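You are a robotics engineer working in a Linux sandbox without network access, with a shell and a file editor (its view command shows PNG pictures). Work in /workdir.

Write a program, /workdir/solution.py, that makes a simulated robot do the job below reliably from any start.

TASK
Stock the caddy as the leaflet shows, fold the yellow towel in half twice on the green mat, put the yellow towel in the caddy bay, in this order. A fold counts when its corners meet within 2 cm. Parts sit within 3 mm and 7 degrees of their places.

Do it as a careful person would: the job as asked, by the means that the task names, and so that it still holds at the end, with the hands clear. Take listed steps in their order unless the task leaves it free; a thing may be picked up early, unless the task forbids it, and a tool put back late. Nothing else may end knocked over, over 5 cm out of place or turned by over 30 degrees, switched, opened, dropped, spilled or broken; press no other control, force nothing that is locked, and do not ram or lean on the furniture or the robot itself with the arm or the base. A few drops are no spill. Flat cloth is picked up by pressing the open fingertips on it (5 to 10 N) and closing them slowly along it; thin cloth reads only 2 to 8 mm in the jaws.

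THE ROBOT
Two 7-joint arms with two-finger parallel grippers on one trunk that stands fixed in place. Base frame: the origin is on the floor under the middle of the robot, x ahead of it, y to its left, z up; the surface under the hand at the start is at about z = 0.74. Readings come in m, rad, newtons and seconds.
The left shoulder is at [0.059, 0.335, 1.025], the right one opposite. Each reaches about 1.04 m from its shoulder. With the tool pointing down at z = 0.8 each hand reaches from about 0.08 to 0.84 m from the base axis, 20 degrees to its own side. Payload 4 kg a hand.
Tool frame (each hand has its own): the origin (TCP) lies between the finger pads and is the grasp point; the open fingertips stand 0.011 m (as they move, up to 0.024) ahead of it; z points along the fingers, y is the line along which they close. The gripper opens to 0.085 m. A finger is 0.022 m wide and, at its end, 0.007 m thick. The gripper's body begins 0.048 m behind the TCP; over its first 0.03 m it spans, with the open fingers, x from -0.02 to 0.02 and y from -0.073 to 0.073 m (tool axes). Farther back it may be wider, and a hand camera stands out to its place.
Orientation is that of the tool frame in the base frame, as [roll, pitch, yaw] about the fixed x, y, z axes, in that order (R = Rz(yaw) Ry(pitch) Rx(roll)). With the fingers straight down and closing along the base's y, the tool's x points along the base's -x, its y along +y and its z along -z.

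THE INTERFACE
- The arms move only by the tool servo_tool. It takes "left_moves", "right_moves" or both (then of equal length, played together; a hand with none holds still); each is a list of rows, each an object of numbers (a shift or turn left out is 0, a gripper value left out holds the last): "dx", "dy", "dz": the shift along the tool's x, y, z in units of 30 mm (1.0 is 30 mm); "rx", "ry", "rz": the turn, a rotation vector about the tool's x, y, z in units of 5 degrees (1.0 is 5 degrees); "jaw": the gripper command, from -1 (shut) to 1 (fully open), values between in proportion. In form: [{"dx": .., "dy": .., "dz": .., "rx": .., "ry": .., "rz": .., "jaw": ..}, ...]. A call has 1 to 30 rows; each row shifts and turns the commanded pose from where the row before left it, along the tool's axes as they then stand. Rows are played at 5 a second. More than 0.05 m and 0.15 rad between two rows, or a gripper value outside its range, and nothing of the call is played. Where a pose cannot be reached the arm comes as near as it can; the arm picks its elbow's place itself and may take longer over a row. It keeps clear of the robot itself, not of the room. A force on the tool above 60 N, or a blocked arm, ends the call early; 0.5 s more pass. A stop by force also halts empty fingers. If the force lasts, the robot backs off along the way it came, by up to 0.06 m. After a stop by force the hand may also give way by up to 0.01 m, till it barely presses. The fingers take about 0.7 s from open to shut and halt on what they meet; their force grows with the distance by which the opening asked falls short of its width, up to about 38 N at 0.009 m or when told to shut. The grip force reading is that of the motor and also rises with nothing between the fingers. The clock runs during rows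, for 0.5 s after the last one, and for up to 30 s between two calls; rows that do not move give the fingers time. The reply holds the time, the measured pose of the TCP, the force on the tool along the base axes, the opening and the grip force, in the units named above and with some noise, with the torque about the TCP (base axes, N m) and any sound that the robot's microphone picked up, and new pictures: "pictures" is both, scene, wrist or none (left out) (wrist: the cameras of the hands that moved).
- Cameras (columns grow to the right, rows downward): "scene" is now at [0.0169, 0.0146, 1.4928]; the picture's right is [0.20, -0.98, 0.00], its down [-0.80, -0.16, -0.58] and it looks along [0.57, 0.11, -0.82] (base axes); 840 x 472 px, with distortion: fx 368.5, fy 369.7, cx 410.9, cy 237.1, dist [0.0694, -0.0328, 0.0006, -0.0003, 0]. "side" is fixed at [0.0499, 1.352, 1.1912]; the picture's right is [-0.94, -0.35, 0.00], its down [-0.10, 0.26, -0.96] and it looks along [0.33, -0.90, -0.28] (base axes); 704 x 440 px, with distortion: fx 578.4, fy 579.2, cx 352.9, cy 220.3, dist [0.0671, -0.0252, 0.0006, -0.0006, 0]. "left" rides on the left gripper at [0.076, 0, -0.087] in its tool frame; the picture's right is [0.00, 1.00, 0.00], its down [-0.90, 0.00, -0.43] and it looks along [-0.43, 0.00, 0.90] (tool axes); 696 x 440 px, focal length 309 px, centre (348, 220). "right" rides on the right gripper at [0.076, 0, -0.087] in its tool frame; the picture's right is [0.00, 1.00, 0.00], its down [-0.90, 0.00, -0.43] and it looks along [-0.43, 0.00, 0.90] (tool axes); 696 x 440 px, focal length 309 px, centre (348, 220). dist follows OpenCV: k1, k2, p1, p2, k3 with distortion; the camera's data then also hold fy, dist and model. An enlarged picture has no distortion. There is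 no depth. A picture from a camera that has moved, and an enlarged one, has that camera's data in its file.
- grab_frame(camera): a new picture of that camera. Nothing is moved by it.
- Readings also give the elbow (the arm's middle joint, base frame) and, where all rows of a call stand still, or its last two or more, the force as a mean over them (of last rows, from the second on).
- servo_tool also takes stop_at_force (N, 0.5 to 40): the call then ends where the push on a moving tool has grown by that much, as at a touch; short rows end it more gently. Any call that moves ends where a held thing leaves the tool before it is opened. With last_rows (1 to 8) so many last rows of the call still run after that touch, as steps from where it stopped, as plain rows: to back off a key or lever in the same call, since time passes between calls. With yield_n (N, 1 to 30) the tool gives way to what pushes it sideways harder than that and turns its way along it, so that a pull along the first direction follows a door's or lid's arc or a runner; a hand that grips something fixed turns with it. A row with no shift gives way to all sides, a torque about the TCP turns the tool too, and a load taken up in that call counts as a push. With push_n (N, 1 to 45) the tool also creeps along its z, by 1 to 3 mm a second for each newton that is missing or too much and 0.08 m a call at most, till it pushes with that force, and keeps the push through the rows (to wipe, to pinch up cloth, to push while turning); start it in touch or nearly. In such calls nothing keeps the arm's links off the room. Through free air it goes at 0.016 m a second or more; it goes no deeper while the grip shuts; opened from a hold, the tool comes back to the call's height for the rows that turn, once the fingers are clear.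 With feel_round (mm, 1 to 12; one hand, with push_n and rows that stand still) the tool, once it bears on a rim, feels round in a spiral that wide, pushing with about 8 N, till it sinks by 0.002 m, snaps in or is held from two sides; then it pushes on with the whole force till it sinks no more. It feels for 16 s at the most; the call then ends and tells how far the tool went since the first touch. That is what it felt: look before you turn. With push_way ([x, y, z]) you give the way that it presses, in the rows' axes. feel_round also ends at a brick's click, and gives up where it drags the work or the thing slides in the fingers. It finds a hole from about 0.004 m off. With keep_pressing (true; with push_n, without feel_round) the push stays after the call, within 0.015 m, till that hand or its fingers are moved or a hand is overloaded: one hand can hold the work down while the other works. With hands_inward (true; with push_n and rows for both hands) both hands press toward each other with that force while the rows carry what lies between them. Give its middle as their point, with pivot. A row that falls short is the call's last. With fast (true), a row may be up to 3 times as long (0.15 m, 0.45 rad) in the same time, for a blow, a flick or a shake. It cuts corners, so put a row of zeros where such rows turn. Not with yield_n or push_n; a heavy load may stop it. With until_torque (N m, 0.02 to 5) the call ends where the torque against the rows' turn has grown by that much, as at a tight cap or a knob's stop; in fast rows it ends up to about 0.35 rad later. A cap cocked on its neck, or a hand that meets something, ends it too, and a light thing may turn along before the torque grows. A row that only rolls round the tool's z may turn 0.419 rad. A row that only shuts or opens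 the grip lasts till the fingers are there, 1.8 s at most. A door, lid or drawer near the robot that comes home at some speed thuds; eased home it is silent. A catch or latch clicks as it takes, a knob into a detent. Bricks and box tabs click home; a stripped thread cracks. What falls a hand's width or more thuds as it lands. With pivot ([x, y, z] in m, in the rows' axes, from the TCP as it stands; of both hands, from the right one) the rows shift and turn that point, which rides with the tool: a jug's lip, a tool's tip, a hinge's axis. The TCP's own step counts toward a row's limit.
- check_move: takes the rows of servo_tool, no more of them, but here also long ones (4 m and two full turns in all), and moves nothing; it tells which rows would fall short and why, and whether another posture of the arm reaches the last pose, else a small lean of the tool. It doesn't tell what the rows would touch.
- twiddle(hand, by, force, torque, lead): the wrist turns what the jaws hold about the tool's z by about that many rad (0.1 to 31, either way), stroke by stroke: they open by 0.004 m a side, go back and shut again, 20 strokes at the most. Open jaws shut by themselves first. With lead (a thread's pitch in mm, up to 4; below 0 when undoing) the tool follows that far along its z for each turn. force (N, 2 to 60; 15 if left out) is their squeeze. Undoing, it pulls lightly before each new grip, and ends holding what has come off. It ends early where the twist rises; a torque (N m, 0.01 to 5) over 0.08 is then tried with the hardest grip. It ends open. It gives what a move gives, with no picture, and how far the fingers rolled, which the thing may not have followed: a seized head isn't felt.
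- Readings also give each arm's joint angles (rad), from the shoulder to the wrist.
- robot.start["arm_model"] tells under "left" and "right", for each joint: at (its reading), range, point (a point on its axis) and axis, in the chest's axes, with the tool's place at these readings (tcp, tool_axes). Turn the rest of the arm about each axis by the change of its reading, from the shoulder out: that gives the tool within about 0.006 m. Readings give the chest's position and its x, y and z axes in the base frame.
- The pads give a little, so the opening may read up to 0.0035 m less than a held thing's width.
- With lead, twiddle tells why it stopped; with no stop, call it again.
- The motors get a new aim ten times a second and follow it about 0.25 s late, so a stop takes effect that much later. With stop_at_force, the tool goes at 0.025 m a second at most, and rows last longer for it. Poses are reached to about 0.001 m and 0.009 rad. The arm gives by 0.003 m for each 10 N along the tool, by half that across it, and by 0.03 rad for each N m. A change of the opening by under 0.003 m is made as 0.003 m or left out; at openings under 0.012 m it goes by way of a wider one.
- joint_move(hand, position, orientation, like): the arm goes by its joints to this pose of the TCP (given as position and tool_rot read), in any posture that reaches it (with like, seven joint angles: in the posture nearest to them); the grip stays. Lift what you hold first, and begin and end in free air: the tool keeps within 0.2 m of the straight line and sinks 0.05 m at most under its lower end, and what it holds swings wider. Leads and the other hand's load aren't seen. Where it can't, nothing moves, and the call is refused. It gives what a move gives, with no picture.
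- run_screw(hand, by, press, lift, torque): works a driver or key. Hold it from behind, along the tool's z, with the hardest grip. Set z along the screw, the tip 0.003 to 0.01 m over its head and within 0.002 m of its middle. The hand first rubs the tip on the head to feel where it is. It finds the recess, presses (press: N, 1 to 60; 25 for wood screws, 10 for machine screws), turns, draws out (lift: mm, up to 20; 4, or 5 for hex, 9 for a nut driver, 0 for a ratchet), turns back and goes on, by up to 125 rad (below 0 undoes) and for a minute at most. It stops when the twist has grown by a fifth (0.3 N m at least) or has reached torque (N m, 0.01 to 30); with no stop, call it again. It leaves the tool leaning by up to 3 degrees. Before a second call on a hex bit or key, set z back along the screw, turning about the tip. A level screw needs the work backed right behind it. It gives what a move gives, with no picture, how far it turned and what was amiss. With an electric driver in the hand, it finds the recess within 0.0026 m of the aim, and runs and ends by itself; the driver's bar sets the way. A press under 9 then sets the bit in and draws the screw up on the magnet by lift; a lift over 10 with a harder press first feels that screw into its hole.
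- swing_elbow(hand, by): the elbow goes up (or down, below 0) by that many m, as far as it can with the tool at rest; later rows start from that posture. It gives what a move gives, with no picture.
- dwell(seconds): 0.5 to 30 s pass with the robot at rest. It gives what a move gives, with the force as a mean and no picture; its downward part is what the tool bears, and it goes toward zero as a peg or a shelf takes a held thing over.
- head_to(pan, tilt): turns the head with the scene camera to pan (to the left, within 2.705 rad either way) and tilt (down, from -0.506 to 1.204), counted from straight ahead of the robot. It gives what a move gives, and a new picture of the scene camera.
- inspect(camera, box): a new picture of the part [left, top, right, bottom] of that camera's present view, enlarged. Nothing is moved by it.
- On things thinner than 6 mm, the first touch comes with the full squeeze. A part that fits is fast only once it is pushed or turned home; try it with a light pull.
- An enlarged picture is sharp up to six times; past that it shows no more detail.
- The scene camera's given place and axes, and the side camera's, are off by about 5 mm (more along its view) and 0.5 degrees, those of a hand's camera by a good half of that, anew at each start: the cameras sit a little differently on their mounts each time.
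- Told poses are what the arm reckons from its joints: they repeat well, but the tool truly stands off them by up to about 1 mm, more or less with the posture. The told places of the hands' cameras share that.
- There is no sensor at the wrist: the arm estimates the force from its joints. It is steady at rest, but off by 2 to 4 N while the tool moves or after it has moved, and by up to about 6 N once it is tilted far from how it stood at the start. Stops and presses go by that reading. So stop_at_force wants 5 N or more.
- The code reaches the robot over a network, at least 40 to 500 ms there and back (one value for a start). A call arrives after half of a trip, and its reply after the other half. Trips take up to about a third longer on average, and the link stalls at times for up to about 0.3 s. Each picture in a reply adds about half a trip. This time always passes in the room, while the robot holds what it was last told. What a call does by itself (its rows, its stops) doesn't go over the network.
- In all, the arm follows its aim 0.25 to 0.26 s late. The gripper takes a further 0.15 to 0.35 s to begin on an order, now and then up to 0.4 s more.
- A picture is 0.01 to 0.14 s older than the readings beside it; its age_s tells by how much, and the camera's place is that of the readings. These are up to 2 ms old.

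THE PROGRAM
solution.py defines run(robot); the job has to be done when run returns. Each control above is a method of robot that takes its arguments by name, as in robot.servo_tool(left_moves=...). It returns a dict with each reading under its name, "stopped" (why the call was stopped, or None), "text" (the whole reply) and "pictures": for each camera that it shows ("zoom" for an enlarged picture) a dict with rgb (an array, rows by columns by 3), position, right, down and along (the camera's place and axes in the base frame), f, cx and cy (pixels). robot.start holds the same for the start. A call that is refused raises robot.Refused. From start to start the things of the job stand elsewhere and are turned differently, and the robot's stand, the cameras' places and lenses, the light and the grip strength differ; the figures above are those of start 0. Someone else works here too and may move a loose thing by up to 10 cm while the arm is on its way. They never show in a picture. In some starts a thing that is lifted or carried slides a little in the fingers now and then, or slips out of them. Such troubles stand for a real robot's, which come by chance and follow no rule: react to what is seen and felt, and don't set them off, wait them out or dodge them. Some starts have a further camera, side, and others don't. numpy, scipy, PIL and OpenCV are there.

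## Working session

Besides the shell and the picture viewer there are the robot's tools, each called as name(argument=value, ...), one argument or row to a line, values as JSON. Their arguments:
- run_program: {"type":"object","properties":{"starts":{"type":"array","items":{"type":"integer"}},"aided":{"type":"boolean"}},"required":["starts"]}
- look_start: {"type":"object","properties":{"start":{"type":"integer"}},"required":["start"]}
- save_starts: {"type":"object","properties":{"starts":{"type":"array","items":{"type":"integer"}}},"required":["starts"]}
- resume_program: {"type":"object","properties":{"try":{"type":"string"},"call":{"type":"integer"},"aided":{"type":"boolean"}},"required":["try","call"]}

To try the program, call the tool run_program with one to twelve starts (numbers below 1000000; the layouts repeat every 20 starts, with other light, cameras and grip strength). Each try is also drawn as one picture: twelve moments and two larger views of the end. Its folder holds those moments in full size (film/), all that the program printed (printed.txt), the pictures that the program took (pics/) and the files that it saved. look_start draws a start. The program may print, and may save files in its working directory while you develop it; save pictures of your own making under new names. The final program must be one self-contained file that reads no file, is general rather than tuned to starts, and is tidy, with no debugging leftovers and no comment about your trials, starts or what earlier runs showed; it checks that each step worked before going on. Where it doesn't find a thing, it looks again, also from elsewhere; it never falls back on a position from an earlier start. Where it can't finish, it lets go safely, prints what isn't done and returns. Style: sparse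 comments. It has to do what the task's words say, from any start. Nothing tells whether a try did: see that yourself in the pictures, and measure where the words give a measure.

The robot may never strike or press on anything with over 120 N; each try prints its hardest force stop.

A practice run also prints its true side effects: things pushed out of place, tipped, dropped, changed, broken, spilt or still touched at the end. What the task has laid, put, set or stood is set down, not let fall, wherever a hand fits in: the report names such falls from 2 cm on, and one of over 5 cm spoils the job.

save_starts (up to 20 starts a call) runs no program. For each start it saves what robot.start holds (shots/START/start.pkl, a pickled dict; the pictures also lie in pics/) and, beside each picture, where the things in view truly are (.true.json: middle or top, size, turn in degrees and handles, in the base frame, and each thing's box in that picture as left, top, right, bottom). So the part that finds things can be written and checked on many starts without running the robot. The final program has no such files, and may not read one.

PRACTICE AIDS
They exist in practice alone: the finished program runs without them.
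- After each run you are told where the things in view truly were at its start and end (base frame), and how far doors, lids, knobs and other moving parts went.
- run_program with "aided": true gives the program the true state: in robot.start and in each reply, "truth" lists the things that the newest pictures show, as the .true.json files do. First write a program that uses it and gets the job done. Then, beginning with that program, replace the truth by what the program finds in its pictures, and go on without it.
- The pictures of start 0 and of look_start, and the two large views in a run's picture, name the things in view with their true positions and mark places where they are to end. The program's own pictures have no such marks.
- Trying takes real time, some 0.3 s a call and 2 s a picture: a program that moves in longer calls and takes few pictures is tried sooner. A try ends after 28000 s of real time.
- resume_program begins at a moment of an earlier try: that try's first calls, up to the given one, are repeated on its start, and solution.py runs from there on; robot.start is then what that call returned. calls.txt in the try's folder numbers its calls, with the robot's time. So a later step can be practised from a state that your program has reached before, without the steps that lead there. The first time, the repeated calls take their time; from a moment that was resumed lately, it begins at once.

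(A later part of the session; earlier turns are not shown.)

```bash
cd /workdir && cat src/base.py && cat exp/r4.py && cat exp/dbg.py
```

```text
import copy
import functools
import itertools

import cv2
import numpy as np
from scipy import ndimage
from scipy.optimize import least_squares
from scipy.spatial.transform import Rotation as Rot

HANDS = ("left", "right")
DOWN = np.diag([-1.0, 1.0, -1.0])
MAX_OPEN = 0.085
UP = np.array([0.0, 0.0, 1.0])
SHOULDER = {"left": np.array([0.059, 0.335, 1.025]), "right": np.array([0.059, -0.335, 1.025])}
ROLL_SIGN = {"left": -1, "right": 1}
UPPER_ARM, FOREARM, WRIST_TO_TCP = 0.421, 0.314, 0.31


def unit(v):
    v = np.asarray(v, float)
    return v / (np.linalg.norm(v) + 1e-12)


def norm(v):
    return float(np.linalg.norm(v))


def wrap(a):
    return (a + np.pi) % (2 * np.pi) - np.pi


def heading(a):
    return np.array([np.cos(a), np.sin(a)])


def bearing(v):
    return float(np.arctan2(v[1], v[0]))


def at(xy, z):
    return np.array([xy[0], xy[1], z], float)


def turn(axis, angle):
    return Rot.from_rotvec(unit(axis) * angle).as_matrix()


def down(yaw, lean=(0.0, 0.0)):
    """Fingers down, leaning toward the level vector lean by its length; at yaw 0 the camera is on the robot's side."""
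    return Rot.from_rotvec([lean[1], -lean[0], 0.0]).as_matrix() @ turn(UP, yaw) @ DOWN


def yaw_lean(R):
    lean = unit(R[:2, 2]) * np.arccos(np.clip(-R[2, 2], -1, 1))
    upright = Rot.from_rotvec([lean[1], -lean[0], 0.0]).as_matrix().T @ R
    return float(np.arctan2(-upright[0, 1], upright[1, 1])), lean


def outward(hand, p):
    return bearing(np.asarray(p)[:2] - SHOULDER[hand][:2])


def elbow_and_wrist(hand, p, R):
    wrist = p - WRIST_TO_TCP * R[:, 2]
    v = wrist - SHOULDER[hand]
    d = norm(v)
    slope = np.arcsin(v[2] / d) + np.arccos(np.clip((d * d + UPPER_ARM ** 2 - FOREARM ** 2) / (2 * d * UPPER_ARM), -1, 1))
    return SHOULDER[hand] + UPPER_ARM * at(unit(v[:2]) * np.cos(slope), np.sin(slope)), wrist


def in_reach(hand, p, R, margin=0.03):
    elbow, wrist = elbow_and_wrist(hand, p, R)
    return 0.27 < norm(wrist - SHOULDER[hand]) < UPPER_ARM + FOREARM - margin and unit(wrist - elbow) @ R[:, 2] > np.cos(1.9)


def arm_balls(hand, p, R):
    elbow, wrist = elbow_and_wrist(hand, p, R)
    return np.c_[np.r_[np.linspace(SHOULDER[hand], elbow, 6), np.linspace(elbow, wrist, 5)], np.linspace(0.1, 0.06, 11)]


def reaching(hand, p, yaw, lean=(0.0, 0.0)):
    """This orientation, leaning outward or inward by as much as it takes to reach p."""
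    for extra in sorted(np.arange(-1.2, 1.2, 0.04), key=abs):
        R = down(yaw, np.asarray(lean) + extra * heading(outward(hand, p)))
        if in_reach(hand, np.asarray(p, float), R):
            return R
    return down(yaw, lean)


def tip(w):
    """How far the fingertips stand ahead of the TCP at this opening."""
    return 0.011 + 0.055 * (np.sqrt(1 - ((w / 2 - 0.005) / 0.057) ** 2) - 0.753)


def hand_balls(p, R, w):
    """Fingers, gripper, cameras and wrist as rows of centre and radius; the fingers come first."""
    balls = [(0, s * (w / 2 + 0.004), z, 0.012) for z in (0.005, -0.012) for s in (-1, 1)]
    for s in (-1, 1):
        balls += [(0, s * (w / 2 + 0.008), -0.03, 0.017), (0, s * (w / 4 + 0.034), -0.06, 0.02), (0.055, s * 0.028, -0.152, 0.025)]
    balls += [(0, 0, -0.09, 0.04), (0, 0, -0.13, 0.042), (0, 0, -0.18, 0.042), (0, 0, -0.24, 0.055), (0, 0, -0.31, 0.07)]
    balls = np.array(balls + [(0.076, 0, -0.1, 0.02)])
    return np.c_[p + balls[:, :3] @ R.T, balls[:, 3]]


def gap_to_posts(balls, posts):
    """The least distance to upright cylinders given as rows of x, y, radius, top."""
    if not len(posts):
        return 1.0
    posts = np.asarray(posts, float)
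    aside = np.linalg.norm(balls[:, None, :2] - posts[:, :2], axis=-1) - posts[:, 2]
    above = balls[:, None, 2] - posts[:, 3]
    return float((np.hypot(np.maximum(aside, 0), np.maximum(above, 0)) - balls[:, None, 3]).min())


def gap_between(a, b):
    return float((np.linalg.norm(a[:, None, :3] - b[:, :3], axis=-1) - a[:, None, 3] - b[:, 3]).min())


def roll(hand, p, yaw):
    """The last joint's turn from its natural place; its stops lie near half a turn either way."""
    return wrap(yaw - outward(hand, p) - np.pi)


def unwound(hand, p, R):
    """A pose as position, yaw and lean, with the yaw counted so that the last joint never has to pass its stop."""
    yaw, lean = yaw_lean(R)
    return np.r_[p, outward(hand, p) + (yaw - outward(hand, p)) % (2 * np.pi), lean]


def eye_pose(hand, target, yaw, distance, ahead=0.03):
    """A pose within reach from which the hand's camera has the target in view."""
    for lean in sorted(np.arange(-0.8, 1.2, 0.04), key=abs):
        R = down(yaw, lean * heading(outward(hand, target)))
        p = target - R @ [ahead, 0, distance]
        if in_reach(hand, p, R):
            break
    return p, R


class View:
    """A picture with its camera."""

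    def __init__(self, pic):
        self.rgb = np.ascontiguousarray(pic["rgb"])
        self.pos = np.array(pic["position"], float)
        u, _, vt = np.linalg.svd(np.array([pic["right"], pic["down"], pic["along"]], float).T)
        self.R = u @ vt
        self.K = np.array([[pic["f"], 0, pic["cx"]], [0, pic.get("fy", pic["f"]), pic["cy"]], [0, 0, 1]], float)
        self.dist = np.array(pic.get("dist", np.zeros(5)), float)

    def corrected(self, error):
        view = copy.copy(self)
        view.pos, view.R = self.pos + self.R @ error[:3], self.R @ Rot.from_rotvec(error[3:]).as_matrix()
        return view

    def project(self, points):
        c = (np.asarray(points, float) - self.pos) @ self.R
        z = np.maximum(c[..., 2], 1e-3)
        x, y = c[..., 0] / z, c[..., 1] / z
        if self.dist.any():
            k1, k2, p1, p2, k3 = self.dist
            r2 = x * x + y * y
            q = np.minimum(r2, 2.5)
            s = 1 + q * (k1 + q * (k2 + q * k3))
            x, y = x * s + 2 * p1 * x * y + p2 * (r2 + 2 * x * x), y * s + p1 * (r2 + 2 * y * y) + 2 * p2 * x * y
        return np.stack([self.K[0, 0] * x + self.K[0, 2], self.K[1, 1] * y + self.K[1, 2]], -1)

    def rays(self, pixels):
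        px = np.asarray(pixels, float)
        n = cv2.undistortPoints(px.reshape(-1, 1, 2), self.K, self.dist).reshape(-1, 2)
        d = np.c_[n, np.ones(len(n))] @ self.R.T
        return (d / np.linalg.norm(d, axis=1, keepdims=True)).reshape(px.shape[:-1] + (3,))

    def on_level(self, pixels, z):
        d = self.rays(pixels)
        return self.pos + d * ((z - self.pos[2]) / d[..., 2:3])

    def sample(self, points, image=None):
        px = self.project(points).astype(np.float32)
        return cv2.remap(self.rgb if image is None else image, px[..., 0], px[..., 1], cv2.INTER_LINEAR)


class Body:
    """The robot with its last readings."""

    def __init__(self, robot):
        self.robot = robot
        self.state = {}
        self.note(robot.start)
        self.jaw = {h: 2 * min(self.width(h), MAX_OPEN) / MAX_OPEN - 1 for h in HANDS}

    def note(self, reply):
        self.state.update(reply)
        return reply

    def pos(self, hand):
        return np.array(self.state[hand + "_position"], float)

    def rot(self, hand):
        return Rot.from_euler("xyz", self.state[hand + "_tool_rot"]).as_matrix()

    def width(self, hand):
        return self.state[hand + "_gripper_width"]

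    def force(self, hand):
        return np.array(self.state[hand + "_force"], float)

    def joints(self, hand):
        return np.array(self.state[hand + "_joint angles"], float)

    def leaning(self, hand, p):
        """The pose at p with the hand turned as it is, as far as that is in reach."""
        return p, reaching(hand, p, *yaw_lean(self.rot(hand)))

    def rows(self, paths, speed=0.2, spin=0.7):
        """Rows through each hand's waypoints (position, orientation, opening); None keeps a value."""
        now = {}
        for h in paths:
            yaw, lean = yaw_lean(self.rot(h))
            by_joint = np.pi + ROLL_SIGN[h] * self.joints(h)[6] + outward(h, self.pos(h))
            now[h] = np.r_[self.pos(h), by_joint + wrap(yaw - by_joint), lean, self.jaw[h]]
        out = {h: [] for h in paths}
        for points in zip(*paths.values()):
            goal, n = {}, 1.0
            for h, point in zip(paths, points):
                p, R, w = (tuple(point) + (None, None))[:3]
                g = goal[h] = now[h].copy()
                if p is not None:
                    g[:3] = p
                if R is not None:
                    g[:6] = unwound(h, g[:3], R)
                if w is not None:
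                    g[6] = np.clip(2 * w / MAX_OPEN - 1, -1, 1)
                d = g - now[h]
                n = max(n, 5 * norm(d[:3]) / speed, 5 * (abs(d[3]) + norm(d[4:6])) / spin)
            for h in paths:
                line = np.linspace(now[h], goal[h], int(np.ceil(n - 1e-6)) + 1)
                for a, b in zip(line, line[1:]):
                    Ra, Rb = down(a[3], a[4:6]), down(b[3], b[4:6])
                    step = np.r_[Ra.T @ (b - a)[:3] / 0.03, Rot.from_matrix(Ra.T @ Rb).as_rotvec(degrees=True) / 5, b[6]]
                    out[h].append(dict(zip(("dx", "dy", "dz", "rx", "ry", "rz", "jaw"), map(float, step))))
            now = goal
        return out

    def play(self, rows, pictures=None, **options):
        n = len(next(iter(rows.values())))
        for i in range(0, n, 30):
            call = {h + "_moves": r[i:i + 30] for h, r in rows.items()}
            if pictures and i + 30 >= n:
                call["pictures"] = pictures
            reply = self.note(self.robot.servo_tool(**call, **options))
            for h, r in rows.items():
                self.jaw[h] = r[i:i + 30][-1]["jaw"]
            if reply["stopped"]:
                break
        return reply

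    def go(self, paths, speed=0.2, spin=0.7, **options):
        return self.play(self.rows(paths, speed, spin), **options)

    def move(self, hand, p=None, R=None, w=None, **options):
        return self.go({hand: [(p, R, w)]}, **options)


V = dict(hold=0.068, bare=0.012, bite=0.006, inset=0.016, graze=0.12, sink=0.035, sweep=0.0)
LIMIT = 480


def extents(b, cloth, tag):
    a_, b_, c, d = facing(cloth.quad(), Y)
    out, side = unit(a_ + b_ - c - d), unit(a_ + d - b_ - c)
    o = cloth.centre

    def span(way, other, ks):
        return [mm(cloth.reach(o, s * way, np.outer(ks, other))) for s in (1, -1)]
    log("   ext", tag, "X open", span(side, out, np.linspace(0.04, 0.06, 5)), "X closed", span(side, out, np.linspace(-0.06, -0.04, 5)), "Y far", span(out, side, np.linspace(0.04, 0.06, 5)), "Y near", span(out, side, np.linspace(-0.06, -0.04, 5)))


class Trial(Folder):
    def next_step(self, cloth):
        if not self.folds or not towel(self):
            return Folder.next_step(self, cloth)
        folds, self.folds = self.folds, 0
        gap = true_gap(self, folds)
        if folds == 1:
            nudges = self.check_half(cloth, 0.0)
            log("   verdict", nudges and len(nudges), "true", mm(gap))
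            if gap > 0.016:
                return self.flatten(cloth, 1)
            self.second_fold(cloth)
            self.folds = 2
            return False
        extents(self, cloth, "mat")
        self.check_square(cloth, self.view, 0.1, 1)
        corner_zoom(self, cloth)
        if gap > 0.028:
            return self.flatten(cloth, 2)
        self.carry(cloth)
        cloth = self.look_in_bay()
        drawing("it90", self.view, cloth)
        gaps(self, "in bay", Y, X)
        extents(self, cloth, "bay")
        self.check_square(cloth, self.view, 0.1, 1)
        return True


def run(robot):
    b = Trial(robot)
    view = View(robot.start["pictures"]["scene"])
    b.find_caddy()
    guess = b.caddy
    for h in HANDS:
        b.calibrate(h)
    b.mat = find_mat(view)[0] + (b.caddy - guess)[:2]
    log("cal", [b.mount[h].round(5).tolist() for h in HANDS], b.caddy.round(4).tolist(), b.mat.round(4).tolist())
    b.stocked = list(range(8))
    try:
        b.fold()
    except Unfinished as e:
        log("UNFINISHED", e)


def log(*a):
    import re
    with open("log.txt", "a") as f:
        print(re.sub(r"np.float64\(([^)]*)\)", r"\1", " ".join(map(str, a))).split("; the commanded")[0], file=f)


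def thing(b, name):
    for t in b.state.get("truth", []):
        if t["name"] == name:
            return t


def towel(b):
    return thing(b, "yellow towel")


def mm(v):
    return np.round(np.asarray(v, float) * 1000).astype(int).tolist()


def show(b, tag="", hands=HANDS):
    s = b.state
    log(tag, "t", s["clock"], (s.get("stopped") or "")[:70])
    for h in hands:
        y, l = yaw_lean(b.rot(h))
        log("   ", h, mm(s[h + "_position"]), "yaw %.0f lean %.0f" % (np.degrees(y), np.degrees(norm(l))), "F", s[h + "_force"], "w", s[h + "_gripper_width"], "g", s[h + "_grasp_force"])
    t = towel(b)
    if t:
        log("    towel", mm(t["own_corners"]), t["lies_open"], t["top_z"])


def snap(b, name, reply, cam):
    cv2.imwrite(name + ".jpg", reply["pictures"][cam]["rgb"][:, :, ::-1])


STARTS = {0: [0.508, 0.193, 1.005], 1: [0.45, 0.095, 1.029], 2: [0.453, 0.084, 1.061], 3: [0.452, 0.084, 1.046], 4: [0.527, 0.132, 0.983], 5: [0.376, 0.025, 1.019], 6: [0.446, 0.108, 1.071], 7: [0.416, 0.197, 1.076], 8: [0.447, 0.108, 1.051], 9: [0.376, 0.011, 0.992], 10: [0.437, 0.143, 1.067], 11: [0.449, 0.097, 1.047], 12: [0.454, 0.074, 1.091], 13: [0.52, 0.159, 1.017], 14: [0.455, 0.068, 1.055], 15: [0.451, 0.093, 1.083], 16: [0.514, 0.176, 1.03], 17: [0.505, 0.2, 1.036], 18: [0.375, 0.033, 1.035], 19: [0.449, 0.097, 1.035]}


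def which(robot):
    return min(STARTS, key=lambda k: norm(np.subtract(STARTS[k], robot.start["left_position"])))


def drawing(name, v, c, marks=()):
    im = v.sample(c.plan.points)[:, :, ::-1].copy()
    for p in marks:
        cv2.circle(im, tuple(map(int, c.plan.cell(p))), 5, (255, 0, 0), 2)
    im = im[::-1, ::-1].copy()
    n = c.plan.n - 1
    for i, q in c.tips():
        p = (n - c.plan.cell(c.rim[i])).astype(int)
        cv2.circle(im, tuple(map(int, p)), 3, (0, 0, 255), 1)
        cv2.putText(im, '%d' % (q * 100), (int(p[0]) + 4, int(p[1])), 0, 0.45, (255, 255, 255), 1)
    im = im[50:-50, 50:-50].copy()
    cv2.putText(im, '%.2f' % (c.area / .09), (320, 16), 0, 0.6, (255, 255, 255), 2)
    cv2.imwrite(name + ".jpg", im)


_note = Body.note


def note(self, reply):
    for line in reply.get("text", "").split("\n"):
        if not line.startswith(("clock", "left_", "right_", "chest", "head", "left joints", "right joints", "taken")) and "times; it has" not in line and "stops so far" not in line and line:
            log("      >", reply.get("clock"), line[:260])
    return _note(self, reply)


Body.note = note


def report(b):
    ts = b.state.get("truth", [])
    c = thing(b, "tractor caddy")
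    if c:
        pose = np.r_[c["centre"][:2], np.radians(c["yaw"] + 90)]
        for t in ts:
            if "foot_top_z" in t and t is not c:
                d = local(pose, np.array(t["centre"][:2])) - HOLES[:, :2]
                i = np.argmin(np.linalg.norm(d, axis=1))
                log("TRUE", t["name"][:12], i, mm(d[i]), t["foot_top_z"][0], t["tilt"], t["yaw"] if "spark" in t["name"] else "")


ROUNDS = 40


def nearest_corner(b, p):
    t = towel(b)
    if not t:
        return None
    d = np.array(t["own_corners"])[:, :len(p)] - p
    i = int(np.argmin(np.linalg.norm(d, axis=1)))
    return i, mm(d[i])


def hanging(b):
    b.note(b.robot.grab_frame(camera="scene"))
    t = towel(b)
    if t:
        log("   hanging", mm(np.array(t["own_corners"]) - [0, 0, MAT]))


def aims(b, grips):
    t = towel(b)
    if t:
        c = np.array(t["own_corners"])[:, :2]
        log("   aims", {h: [(mm((p - g.xy - g.w / 2 * g.closing) @ g.closing), mm((p - g.xy) @ left_of(g.closing))) for p in c] for h, g in grips.items()}, [(round(g.yaw, 2), g.side) for g in grips.values()])


def gaps(b, tag, way, side, fresh=False):
    if fresh:
        b.note(b.robot.grab_frame(camera="scene"))
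    t = towel(b)
    if not t:
        return log("   gaps", tag, "no truth")
    c = np.array(t["own_corners"])
    d = np.linalg.norm(c[:, None] - c, axis=-1)
    q = np.c_[c[:, :2] @ way, c[:, :2] @ side, c[:, 2] - MAT]
    if d.max() < 0.1:
        o = np.argsort(q[:, 2])
        log("   gaps", tag, "max", mm(d.max()), [(int(i), mm(q[i] - q[o[0]] * [1, 1, 0])) for i in o])
    else:
        pairs = min((((0, 1), (2, 3)), ((0, 3), (1, 2))), key=lambda p: d[p[0]] + d[p[1]])
        pairs = [sorted(p, key=lambda i: q[i, 2]) for p in sorted(pairs, key=lambda p: -q[p[0], 1])]
        log("   gaps", tag, [((int(i), int(j)), mm(q[j] - q[i])) for i, j in pairs])


def zoom(b, h, name, box=(98, 60, 598, 380)):
    r = b.note(b.robot.inspect(camera=h, box=list(box)))
    cv2.imwrite(name + ".jpg", r["pictures"]["zoom"]["rgb"][:, :, ::-1])


def corner_zoom(b, cloth, name=None, way=(1, 1)):
    import pickle
    px = b.view.project(at(cloth.farthest(unit(way)) - 0.025 * np.array(way), MAT + 0.005))
    x, y = int(np.clip(px[0], 60, 630)), int(np.clip(px[1], 40, 400))
    r = b.note(b.robot.inspect(camera="left", box=[x - 58, y - 37, x + 58, y + 37]))
    v = View(r["pictures"]["zoom"]).corrected(b.mount["left"])
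    name = name or "cz%02d" % b.round
    pickle.dump((r["pictures"]["zoom"], b.mount["left"], towel(b) and towel(b)["own_corners"]), open(name + ".pkl", "wb"))
    cv2.imwrite(name + ".jpg", v.rgb[:, :, ::-1])


def true_gap(b, folds):
    c = np.array(towel(b)["own_corners"])[:, :2]
    d = np.linalg.norm(c[:, None] - c, axis=-1)
    return d.max() if folds == 2 else min(max(d[0, 1], d[2, 3]), max(d[0, 3], d[1, 2]))


def state(b, tag, cloth=None):
    """Per true corner: where it is, how far it is drawn in from the outline's ideal corner, and its height."""
    cloth = cloth or b.survey_towel()
    t = towel(b)
    quad, (short, stray) = cloth.quad(), cloth.flaws()
    out = []
    for k in np.argsort([wrap(bearing(q - cloth.centre)) for q in quad]):
        q = quad[k]
        name = "nf"[int(q[0] > cloth.centre[0])] + "rl"[int(q[1] > cloth.centre[1])]
        if t:
            c = np.array(t["own_corners"])
            i = np.argmin(np.linalg.norm(c[:, :2] - q, axis=1))
            out.append("%s%d r%d z%d s%d" % (name, i, mm(norm(c[i, :2] - q)), mm(c[i, 2] - MAT), mm(min(short[k], 1))))
    log("  *", tag, "%.2f" % (cloth.area / AREA), mm(cloth.box()), "stray", mm(stray), " | ".join(out))
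    return cloth


def corner_pics(b, tag, cloth):
    ims = []
    for q in sorted(cloth.quad(), key=lambda q: wrap(bearing(q - cloth.centre))):
        px = b.view.project(at(q + 0.02 * unit(cloth.centre - q), MAT))
        x, y = int(np.clip(px[0], 60, 630)), int(np.clip(px[1], 40, 400))
        ims.append(cv2.resize(b.robot.inspect(camera="left", box=[x - 58, y - 37, x + 58, y + 37])["pictures"]["zoom"]["rgb"][:, :, ::-1], (420, 268), interpolation=cv2.INTER_AREA))
    cv2.imwrite(tag + ".jpg", np.hstack(ims))


LIMIT = 520


def progress(b, cloth):
    short, stray = cloth.flaws()
    t = towel(b) or {"lies_open": None, "own_corners": [0]}
    log("===", b.round, b.state["clock"], "folds", b.folds, "area %.2f" % (cloth.area / AREA), "box", mm(cloth.box()), "short", mm(np.minimum(short, 1)), "stray", mm(stray), t["lies_open"], mm(t["own_corners"]))
    drawing("it%02d" % b.round, b.view, cloth)
    if cloth.area > 0.9 * AREA:
        state(b, "", cloth)
    if b.folds:
        gaps(b, "now", Y, X)
    return b.round and b.state["clock"] > LIMIT + 80 * b.folds


def layer_picture(b, view, whole, top):
    a = view.sample(whole.plan.points)[:, :, ::-1].copy()
    for c, colour in ((whole, (0, 0, 255)), (top, (255, 0, 0))):
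        if c and c.found:
            for p in c.rim:
                cv2.circle(a, tuple(map(int, whole.plan.cell(p))), 1, colour, -1)
    b.shots = getattr(b, "shots", 0) + 1
    cv2.imwrite("ly%02d_%02d.jpg" % (b.round, b.shots), a[::-1, ::-1])
```

```bash
cd /workdir && sed -n 284,466p src/towel.py
```

```text
            after, before = cloth.legs(i)
            pairs += [(i, after), (before, i)]
        options = []
        for i, j in pairs:
            d, stray, q = norm(cloth.rim[i] - cloth.rim[j]), cloth.stray(i, j), [like.get(k, 0.0) for k in (i, j)]
            stale = sum(norm(cloth.rim[k] - xy) < 0.07 for k in (i, j) for xy in self.let_go_at)
            if d > 0.11 and (j - i) % len(cloth.rim) < len(cloth.rim) / 2:
                score = 0.12 * sum(np.sqrt(q)) + 0.5 * min(d, 0.62 - d) - (2 - 1.5 * np.sqrt(min(q))) * stray - 0.06 * stale
                score -= 3 * max(0, 0.285 - d) * (cloth.area > 0.62 * AREA)
                options.append((score + self.dice.normal(0, 0.002 * min(self.flips, 12)), i, j, cloth.area > 0.7 * AREA and 0.275 < d < 0.335 and stray < 0.015))

        def layered(k):
            return cloth.area < 0.6 * AREA and like.get(k, 0) > 0.2 and min(norm(cloth.rim[e] - cloth.rim[k]) for e in cloth.legs(k)) > 0.12

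        best = (0.09, None, None, False)
        for score, i, j, clean in sorted(options)[::-1]:
            if score > best[0]:
                cost, grips, way = self.pair_grips(cloth, i, j, layered)
                best = max(best, (score - cost, grips, way, clean), key=lambda b: b[0])
        log("   best %.3f" % best[0], best[2:])
        return best[1:]

    def lay_out(self, bar, way=X, length=None, drop=0.305):
        """Lays whatever hangs from the hands down along way."""
        x = self.mat[0]
        start, end = (max(x - 0.25, 0.28), min(x + 0.14, 0.77)) if way[0] > 0 else (min(x + 0.21, 0.83), x - 0.135)
        self.laid, self.ironed = way, []
        bar.go((bar.middle, 0.36), length=length, strict=False)
        bar.lay(np.array([end, self.mat[1] - 0.01]), way, drop, abs(end - start) - drop + 0.02, 0.006, np.pi / 2, 0.11, False)
        self.let_go({h: way for h in HANDS}, 0.016, 0.03)

    def spread(self, cloth, grips, way, taut, peel):
        self.pinch_tips(grips, peel)
        bar = Bar(self)
        extent = np.abs((cloth.rim - grips["left"].tip) @ left_of(unit(grips["left"].tip - grips["right"].tip))).max()
        bar.go((bar.middle, 0.16), (bar.middle, 0.36), length=bar.length - 0.004, speed=0.15)
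        if not taut:
            bar.go((np.array([max(self.mat[0] - 0.19, 0.3), self.mat[1]]), 0.37), angle=np.pi / 2, speed=0.15)
            bar.go((bar.middle, 0.37), length=0.44, stop_at_force=5)
            log("   taut", mm(bar.length))
        self.lay_out(bar, way, bar.length - 0.006 * (not taut), np.clip(extent - 0.02, 0.278, 0.305) if cloth.area > 0.85 * AREA else 0.305)

    def iron(self, hand, grip):
        """One fingertip holds the cloth while the other strokes outward over the rim, which turns over whatever is folded in there."""
        pose = lambda w, height: grip.heeled(w, height, -0.0006)
        self.make_room(hand)
        if not self.fly(hand, *pose(0.012, 0.05), 0.012):
            raise Lost
        self.move(hand, *pose(0.012, 0.004), speed=0.08)
        self.go({hand: [(*pose(w, 0.004), w) for w in np.r_[[0.012] * 3, np.linspace(0.012, grip.w, 9)]] + [(None,)] * 2}, push_n=6)
        log("   ironed", hand, round(1000 * (self.pos(hand)[2] - tip(grip.w) - MAT), 1), round(self.force(hand)[2], 1), grip.side)
        above = self.pos(hand) + 0.05 * UP
        if self.move(hand, above, speed=0.1)["stopped"]:
            self.move(hand, above, speed=0.1)

    def smooth(self, cloth):
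        """Irons out the corners where the outline stays short of them; False if there is nothing left to try."""
        posts, done = self.posts(), []
        for lack, xy, out in cloth.lacks(self.laid):
            xy = cloth.lane(xy, out) if (0.009 if (xy - cloth.centre) @ self.laid > 0 else 0.016) < lack < 0.045 else None
            tried = [before for p, before in self.ironed if xy is not None and norm(p - xy) < 0.06]
            if xy is None or tried and lack > tried[-1] - 0.004 or len(tried) > 1:
                continue
            ways = [(way.cost + 0.1 * (h == "right"), h, way) for h in HANDS for way in Grip(xy + 0.026 * out, -out, 0.082).ways(h, posts) if abs(way.side) < 0.5]
            log("   lane", mm(lack), mm(xy - cloth.centre), out.round(1), len(ways), len(tried))
            if ways and (xy + 0.026 * out)[0] > self.mat[0] - MAT_HALF[0]:
                _, hand, way = min(ways, key=lambda w: w[0])
                self.iron(hand, way)
                done.append((xy, lack))
        self.ironed += done
        return bool(done)

    def flatten(self, cloth, folded):
        """One step toward a flat towel; a folded one is opened by the top layer at its open edge, which lies far."""
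        self.flips += 1
        if folded == 2:
            return self.shake_out(cloth, True, X + Y)
        if folded:
            ends = (np.linalg.norm(cloth.rim - corner, axis=1).argmin() for corner in facing(cloth.quad(), X)[:2])
            (_, grips, way), taut = self.pair_grips(cloth, *ends, lambda k: True), False
        else:
            grips, way, taut = self.choose_pair(cloth) if self.let_go_at else (None, None, False)
        if grips:
            drawing("it%02d" % self.round, self.view, cloth, [g.tip for g in grips.values()])
            self.spread(cloth, grips, way, taut, folded)
        else:
            self.shake_out(cloth, folded or self.round and self.dice.random() < 0.4)

    def recover(self):
        """Puts down whatever the hands still hold and lifts them clear."""
        if any(map(self.holds_cloth, HANDS)):
            held = [h for h in HANDS if self.jaw[h] < -0.99]
            if len(held) == 2:
                return self.lay_out(Bar(self))
        self.rise([h for h in HANDS if self.pos(h)[2] < 0.95] or HANDS)


def facing(quad, way):
    """The corners anticlockwise, beginning with the two on the side that faces this way."""
    return max((np.roll(quad, k, 0) for k in range(4)), key=lambda q: unit(q[0] + q[1] - q[2] - q[3]) @ way)


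def bare(whole, top, xy, way, lanes, percentile):
    """By how much the top layer stays short of the outline this way."""
    return max(0.0, np.percentile([whole.reach(xy, way, [lane]) - top.reach(xy, way, [lane]) for lane in lanes], percentile))


class Folder(Spreader):
    """Folds the flat towel by lifting it along the fold line and laying the hanging halves down on each other."""

    def line_grips(self, quad):
        """Top grips at both ends of the line that halves the quad from side to side, closing across that line."""
        a, b, c, d = facing(quad, Y)
        ends = (a + b) / 2, (c + d) / 2
        swing, closing = wrap(np.pi / 2 - bearing(ends[0] - ends[1])), -left_of(unit(ends[0] - ends[1]))
        ways = [Grip(xy + 0.021 * unit(quad.mean(0) - xy) - 0.022 * closing, closing, 0.044).ways(h, self.posts(), swing) for h, xy in zip(HANDS, ends)]
        grips, _ = best_pair(*ways)
        if not grips:
            raise Lost
        return grips

    def centre_grip(self, hand, grip, inset, inward, length=0.0):
        """Moves a hovering grip to the middle of its edge; what the edge lacks of length is rucked up at its far end."""
        xy = grip.xy + grip.w / 2 * grip.closing
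        cloth = self.close_look(hand, xy, 0.2)
        if not cloth.found:
            raise Lost
        edge = xy - inward * cloth.reach(xy, -inward, np.outer(np.linspace(-0.025, 0.025, 6), grip.closing))
        ahead, behind = (cloth.reach(edge, s * grip.closing, np.outer(np.linspace(0.012, 0.05, 8), inward)) for s in (1, -1))
        middle = edge + inset * inward + (ahead - behind + max(length - ahead - behind, 0) * grip.closing[0]) / 2 * grip.closing
        log("   centre", hand, "moved", mm([(middle - xy) @ grip.closing, (middle - xy) @ inward]), "edge", mm(ahead + behind))
        if abs((middle - xy) @ grip.closing) > 0.025 or norm(middle - xy) > 0.045:
            raise Lost
        grip.xy = middle - grip.w / 2 * grip.closing

    def unpinch(self, hands):
        """Opens with the fingertips pressed on, which strokes the ridge flat."""
        self.play({h: [{"jaw": 2 * w / MAX_OPEN - 1} for w in (0.012, 0.012, 0.012, 0.012, 0.02, 0.028, 0.036, 0.044, 0.044, 0.044)] for h in hands}, push_n=4)
        self.go({h: [(self.pos(h) + 0.03 * UP,)] for h in hands}, speed=0.1)

    def pinch_line(self, grips):
        """A hand that stays empty tries again while the other holds on."""
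        empty = grips
        for _ in range(3):
            self.gather(empty)
            self.go({h: [(self.pos(h) + z / 1000 * UP, None, 0.0) for z in (1, 1.5, 2, 2.5, 3, 3.5, 4, 4)] for h in empty})
            log("   pinched line", [self.width(h) for h in grips])
            empty = {h: grip for h, grip in grips.items() if not self.holds_cloth(h)}
            if not empty:
                return
            self.unpinch(empty)
        if len(empty) < len(grips):
            self.unpinch(set(grips) - set(empty))
        raise Lost

    def drag(self, shifts):
        """Presses the fingertips, which nearly touch, on the top layer and draws it along."""
        rows = {}
        for h, shift in shifts.items():
            still = {"jaw": self.jaw[h]}
            rows[h] = [still] * 5 + [dict(still, **dict(zip(("dx", "dy", "dz"), self.rot(h).T @ at(shift, 0) / 4 / 0.03)))] * 4
        self.play(rows, push_n=6)
        log("   dragged", [(round(1000 * (self.fingertips(h)[2] - MAT), 1), round(self.force(h)[2], 1)) for h in shifts])
        self.go({h: [(self.pos(h) + 0.03 * UP,)] for h in shifts}, speed=0.1)

    def first_fold(self, cloth):
        grips = self.line_grips(cloth.quad())
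        self.hover(grips)
        length = max(SIDES, key=lambda side: abs(side - norm(grips["left"].xy - grips["right"].xy) - 0.042))
        for h, s in zip(HANDS, (-1, 1)):
            self.centre_grip(h, grips[h], 0.021, s * left_of(grips[h].closing), length)
        aims(self, grips)
        self.pinch_line(grips)
        bar, drop = Bar(self), length / 2 - 0.017
        end = np.array([max(self.mat[0] - 0.125, 0.42), self.mat[1] - 0.042])
        # Turned so, the next fold line runs between the two arms.
        way = -heading(0.75 * bearing(end - 0.06 * X))
        bar.go((bar.middle, drop + 0.03), speed=0.1)
        bar.lay(end, way, drop, 0.15, 0.008, bearing(-left_of(way)), sink=0.035)
        self.let_go({h: way for h in HANDS}, 0.016, 0.025)
        gaps(self, "fold1", -way, left_of(-way), True)

    def nudge(self, xy, shift, height):
```

```bash
cd /workdir && cat src/cloth.py src/see.py
```

```text
MAT_HALF = np.array([0.22, 0.21])
SIDES = np.array([0.298, 0.326])
AREA = 0.295 * 0.32


def left_of(v):
    return np.array([-v[1], v[0]])


def find_mat(view):
    """The middle of the green mat, and how well it matches."""
    plan = Plan((0.55, 0.2), 0.55, 0.004, MAT)
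    rg, _, light = chroma(view.sample(plan.points), 0.6)
    green = np.clip((0.1 - rg) / 0.08, 0, 1) * (light > 15)
    offset = np.abs(Plan((0, 0), 0.26, plan.step, 0).points[..., :2]) - MAT_HALF
    inner, outer = ((offset.max(-1) // 0.03 == k).astype(np.float32) for k in (-1, 0))
    score = cv2.filter2D(green, -1, inner / inner.sum() - outer / outer.sum(), borderType=cv2.BORDER_CONSTANT)
    return plan.points.reshape(-1, 3)[score.argmax(), :2], float(score.max())


def mat_colour(view, mat, like=None):
    """The mat's colour in this picture; like is its colour in a picture that showed all of it."""
    rg, gb, light = chroma(view.sample(Plan(mat, 0.19, 0.004, MAT).points), 0.5)
    seen = np.stack([rg, gb], -1)[light > 15]
    green = seen[seen[:, 0] < np.percentile(seen[:, 0], 10) + 0.06] if like is None else seen[(np.abs(seen - like) < (0.13, 0.25)).all(1)]
    return np.median(green, 0) if like is None or len(green) > 100 else like


def yellow(view, plan, mat, green):
    rgb = view.sample(plan.points)
    rg, gb, _ = chroma(rgb)
    rg, gb = rg - green[0], gb - green[1]
    on_mat = (np.abs(plan.points[..., :2] - mat) < MAT_HALF - 0.015).all(-1)
    mask = (gb > 0.42) & (rg > 0.12) & (rg < 0.65) | on_mat & (rg > 0.18) & (gb > 0.15)
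    # The towel's shadow has its hue too, but little of its glow.
    glow = cv2.GaussianBlur(rgb[..., 0].astype(np.float32) - rgb[..., 2], (0, 0), 1.0)
    mask &= glow > 0.25 * np.median(glow[mask]) if mask.any() else False
    return ndimage.binary_fill_holes(largest(closed(opened(mask, 2), 2)))


def seams(rgb):
    """How strongly a thin line or a sharp step shows at each pixel."""
    light = np.log(rgb[..., :2].astype(np.float32).mean(-1) + 8)
    grid, best = np.mgrid[-14:15, -14:15].T, 0
    for angle in np.arange(16) * np.pi / 16:
        u, v = grid @ heading(angle) / 7, grid @ left_of(heading(angle)) / 1.4
        bell = np.exp(-(u * u + v * v) / 2)
        line, step = (cv2.filter2D(light, -1, k / np.abs(k).sum()) for k in (bell * (v * v - np.average(v * v, weights=bell)), bell * v))
        best = np.maximum(best, np.hypot(1.3 * line, 0.7 * step))
    return best


def top_layer(view, cloth):
    """The largest part of the cloth that no edge of a layer crosses."""
    strength = view.sample(cloth.plan.points, seams(view.rgb))
    strength /= np.median(strength[cloth.depth > min(0.004, cloth.depth.max() / 2)])
    labels, _ = ndimage.label(strength > 2)
    free = cloth.mask & ~np.isin(labels, labels[strength > 3.5])
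    return Cloth(grown(largest(grown(free, -10)), 15), cloth.plan)


class Cloth:
    """The outline of a mask on a level plan, anticlockwise in steps of 2 mm."""

    def __init__(self, mask, plan):
        self.mask, self.plan = mask, plan
        self.area = self.mask.sum() * plan.step ** 2
        self.found = self.area > 0.0006
        if not self.found:
            return
        self.depth = ndimage.distance_transform_edt(self.mask) * plan.step
        rim = ndimage.gaussian_filter1d(plan.xy(outline(self.mask)), 1.5, axis=0, mode="wrap")
        if np.sum(rim[:, 0] * np.roll(rim[:, 1], -1) - rim[:, 1] * np.roll(rim[:, 0], -1)) < 0:
            rim = rim[::-1]
        run = np.r_[0, np.cumsum(np.linalg.norm(np.diff(rim, axis=0), axis=1))]
        self.rim = np.c_[tuple(np.interp(np.arange(0, run[-1], 0.002), run, c) for c in rim.T)]
        self.centre = plan.points[self.mask][:, :2].mean(0)

    def inside(self, xy):
        c = self.plan.cell(xy)
        return ndimage.map_coordinates(self.depth, [c[..., 1], c[..., 0]], order=1)

    def bend(self, k):
        """The left turn of the outline at each point, between chords of k points."""
        a, b = self.rim - np.roll(self.rim, k, 0), np.roll(self.rim, -k, 0) - self.rim
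        return np.arctan2(a[:, 0] * b[:, 1] - a[:, 1] * b[:, 0], (a * b).sum(1))

    def tips(self):
        """Points that stick out: index on the outline, and how much each is like a free corner."""
        near, mid, far = self.bend(6), self.bend(14), self.bend(30)
        both = near + mid
        peaks = np.flatnonzero((both == ndimage.maximum_filter1d(both, 21, mode="wrap")) & (both > 0.7))
        odd = ((near - 1.4) ** 2 + (mid - 1.5) ** 2 + (far - 1.55) ** 2) / 0.35 ** 2
        return [(i, float(np.exp(-odd[i] / 2))) for i in peaks]

    def inward(self, i):
        n = len(self.rim)
        return left_of(unit(self.rim[(i + 14) % n] - self.rim[i - 14]))

    def stray(self, i, j):
        """How far the outline from i on to j strays from a straight line."""
        part = np.roll(self.rim, -i, 0)[:(j - i) % len(self.rim) + 1]
        return float(np.abs((part - part[0]) @ left_of(unit(part[-1] - part[0]))).max())

    def farthest(self, way, near=None, reach=1.0):
        """The point of the outline that lies farthest this way, within reach of near; None if there is none."""
        rim = self.rim[np.linalg.norm(self.rim - (self.centre if near is None else near), axis=1) < reach] if self.found else []
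        return rim[np.argmax(rim @ way)] if len(rim) else None

    def edge_before(self, xy, inward):
        """Where a fingertip that slides inward through xy first meets the cloth."""
        along, aside = (self.rim - xy) @ inward, (self.rim - xy) @ left_of(inward)
        lane = (np.abs(aside) < 0.011) & (along > -0.04) & (along < 0.02)
        return xy + inward * (along[lane].min() if lane.any() else -0.008)

    def foothold(self, corner, closing, w):
        """The point nearest to the corner at which both fingertips rest on cloth."""
        grid = corner + np.mgrid[-0.07:0.07:0.002, -0.07:0.07:0.002].reshape(2, -1).T
        tips = np.array([s * (w / 2 + 0.003) * closing + t * left_of(closing) for s in (-1, 1) for t in (-0.007, 0.007)])
        lack = np.maximum(0.003 - self.inside(grid[:, None] + tips), 0).sum(1)
        return grid[np.argmin(np.linalg.norm(grid - corner, axis=1) + 12 * lack)]

    def legs(self, i):
        """Where the straight stretches of the outline on both sides of point i end."""
        n = len(self.rim)
        reach = [max(k for k in range(5, min(155, n // 2), 5) if k == 5 or self.stray(*(i, (i + s * k) % n)[::s]) < 0.007) for s in (1, -1)]
        return (i + reach[0]) % n, (i - reach[1]) % n

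    def quad(self):
        """The corners, anticlockwise, of the four straight lines along the middle parts of the outline's sides."""
        angle = np.radians(cv2.minAreaRect(self.rim.astype(np.float32))[2])
        ends = [np.argmax(self.rim @ heading(angle + np.pi / 4 + k * np.pi / 2)) for k in range(4)]
        lines = []
        for i, j in zip(np.roll(ends, 1), ends):
            n = max((j - i) % len(self.rim), 5)
            vx, vy, x, y = cv2.fitLine(np.roll(self.rim, -i, 0)[n // 8:n - n // 8].astype(np.float32), cv2.DIST_L1, 0, 1e-4, 1e-4).ravel()
            lines.append(np.cross((x, y, 1), (x + vx, y + vy, 1)))
        corners = np.cross(lines, np.roll(lines, -1, 0))
        return corners[:, :2] / (corners[:, 2:] + 1e-12)

    def flaws(self):
        """How far the outline stays short of each of these corners, and how far it strays from the lines at most."""
        quad = self.quad()
        stray = max(abs(cv2.pointPolygonTest(quad.astype(np.float32), tuple(map(float, p)), True)) for p in self.rim)
        return np.linalg.norm(self.rim - quad[:, None], axis=-1).min(1), stray

    def reach(self, xy, way, lanes):
        """How far the cloth reaches this way from xy, as the median over lanes given by their shifts from xy."""
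        found = []
        for shift in lanes:
            d = self.rim - xy - shift
            found += [(d @ way)[np.abs(d @ left_of(way)) < 0.002].max(initial=-1)]
        return float(np.median(found))

    def corner(self, xy, u, v):
        """Where the edges that face u and v meet, near xy."""
        inner = xy - 0.03 * (u + v)
        return inner + sum(p * self.reach(inner, p, np.outer(np.linspace(-0.012, 0.012, 5), q)) for p, q in ((u, v), (v, u)))

    def box(self):
        """The sides of the smallest rectangle round it, short one first."""
        return np.sort(cv2.minAreaRect(self.rim.astype(np.float32))[1])

    def frame(self, way):
        """The corners of the flat towel's rectangle that fits the outline best; where it could slide, it overhangs toward way."""
        base, half, best = np.radians(cv2.minAreaRect(self.rim.astype(np.float32))[2]), SIDES / 2 + 0.001, (-np.inf,)
        for angle in base + np.radians(np.add.outer((0, 90), np.arange(-10, 10.1, 0.5)).ravel()):
            axes = np.array([heading(angle), left_of(heading(angle))])
            q = self.rim @ axes.T
            low, high = np.percentile(q, (5, 95), axis=0)
            for share in itertools.product((0, 0.5, 1), repeat=2):
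                middle = low + half + np.array(share) * (high - low - 2 * half)
                off = (np.abs(q - middle) - half).max(1)
                score = np.mean(np.exp(-(off / 0.004) ** 2) - 30 * np.maximum(off - 0.003, 0)) + 0.1 * np.tanh((middle @ axes - self.centre) @ way / 0.008)
                if score > best[0]:
                    best = score, (middle + half * [(1, 1), (-1, 1), (-1, -1), (1, -1)]) @ axes
        return best[1]

    def lacks(self, way):
        """For each corner of that rectangle: how far the outline stays short of it, where, and in which direction."""
        nearest = [(corner, self.rim[np.linalg.norm(self.rim - corner, axis=1).argmin()]) for corner in self.frame(way)]
        return [(norm(corner - xy) * (self.inside(corner[None])[0] < 0.001), xy, unit(corner - xy)) for corner, xy in nearest]

    def lane(self, xy, out):
        """Where a stroke that runs out near xy crosses the outline, moved aside until it starts well within the cloth."""
        for shift in sorted(np.arange(-0.03, 0.031, 0.002), key=abs):
            start = xy + shift * left_of(out) - 0.04 * out
            if self.inside(start - np.outer((0, 0.02), out)).min() > 0.016:
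                return start + out * self.reach(start, out, np.outer(np.linspace(-0.004, 0.004, 3), left_of(out)))


class Plan:
    """A level grid of points round a centre; rows run along x and columns along y."""

    def __init__(self, centre, half, step, z):
        self.n = 2 * int(half / step) + 1
        self.step, self.z = step, z
        self.origin = np.asarray(centre[:2], float) - step * (self.n // 2)
        i, j = np.mgrid[:self.n, :self.n]
        self.points = np.dstack([self.origin[0] + step * i, self.origin[1] + step * j, np.full(i.shape, z)])

    def xy(self, cols_rows):
        return self.origin + self.step * np.asarray(cols_rows, float)[..., ::-1]

    def cell(self, xy):
        return ((np.asarray(xy, float)[..., :2] - self.origin) / self.step)[..., ::-1]

    def fill(self, polygon):
        mask = np.zeros((self.n, self.n), np.uint8)
        cv2.fillPoly(mask, [np.round(16 * self.cell(polygon)).astype(np.int32)], 1, shift=4)
        return mask > 0


def disc(r):
    return cv2.getStructuringElement(cv2.MORPH_ELLIPSE, (2 * r + 1, 2 * r + 1))


def opened(mask, r):
    return cv2.morphologyEx(mask.astype(np.uint8), cv2.MORPH_OPEN, disc(r)) > 0


def closed(mask, r):
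    return cv2.morphologyEx(mask.astype(np.uint8), cv2.MORPH_CLOSE, disc(r)) > 0


def grown(mask, r):
    return (cv2.dilate if r > 0 else cv2.erode)(mask.astype(np.uint8), disc(abs(r))) > 0


def largest(mask):
    labels, n = ndimage.label(mask)
    return labels == 1 + np.argmax(np.bincount(labels.ravel())[1:]) if n else mask


def outline(mask):
    contours = cv2.findContours(mask.astype(np.uint8), cv2.RETR_EXTERNAL, cv2.CHAIN_APPROX_NONE)[0]
    return max(contours, key=len)[:, 0].astype(float)


def chroma(rgb, blur=1.0):
    """Log ratios red over green and green over blue, and the brightness."""
    f = cv2.GaussianBlur(rgb.astype(np.float32), (0, 0), blur) + 4
    return np.log(f[..., 0] / f[..., 1]), np.log(f[..., 1] / f[..., 2]), f.mean(-1)
```

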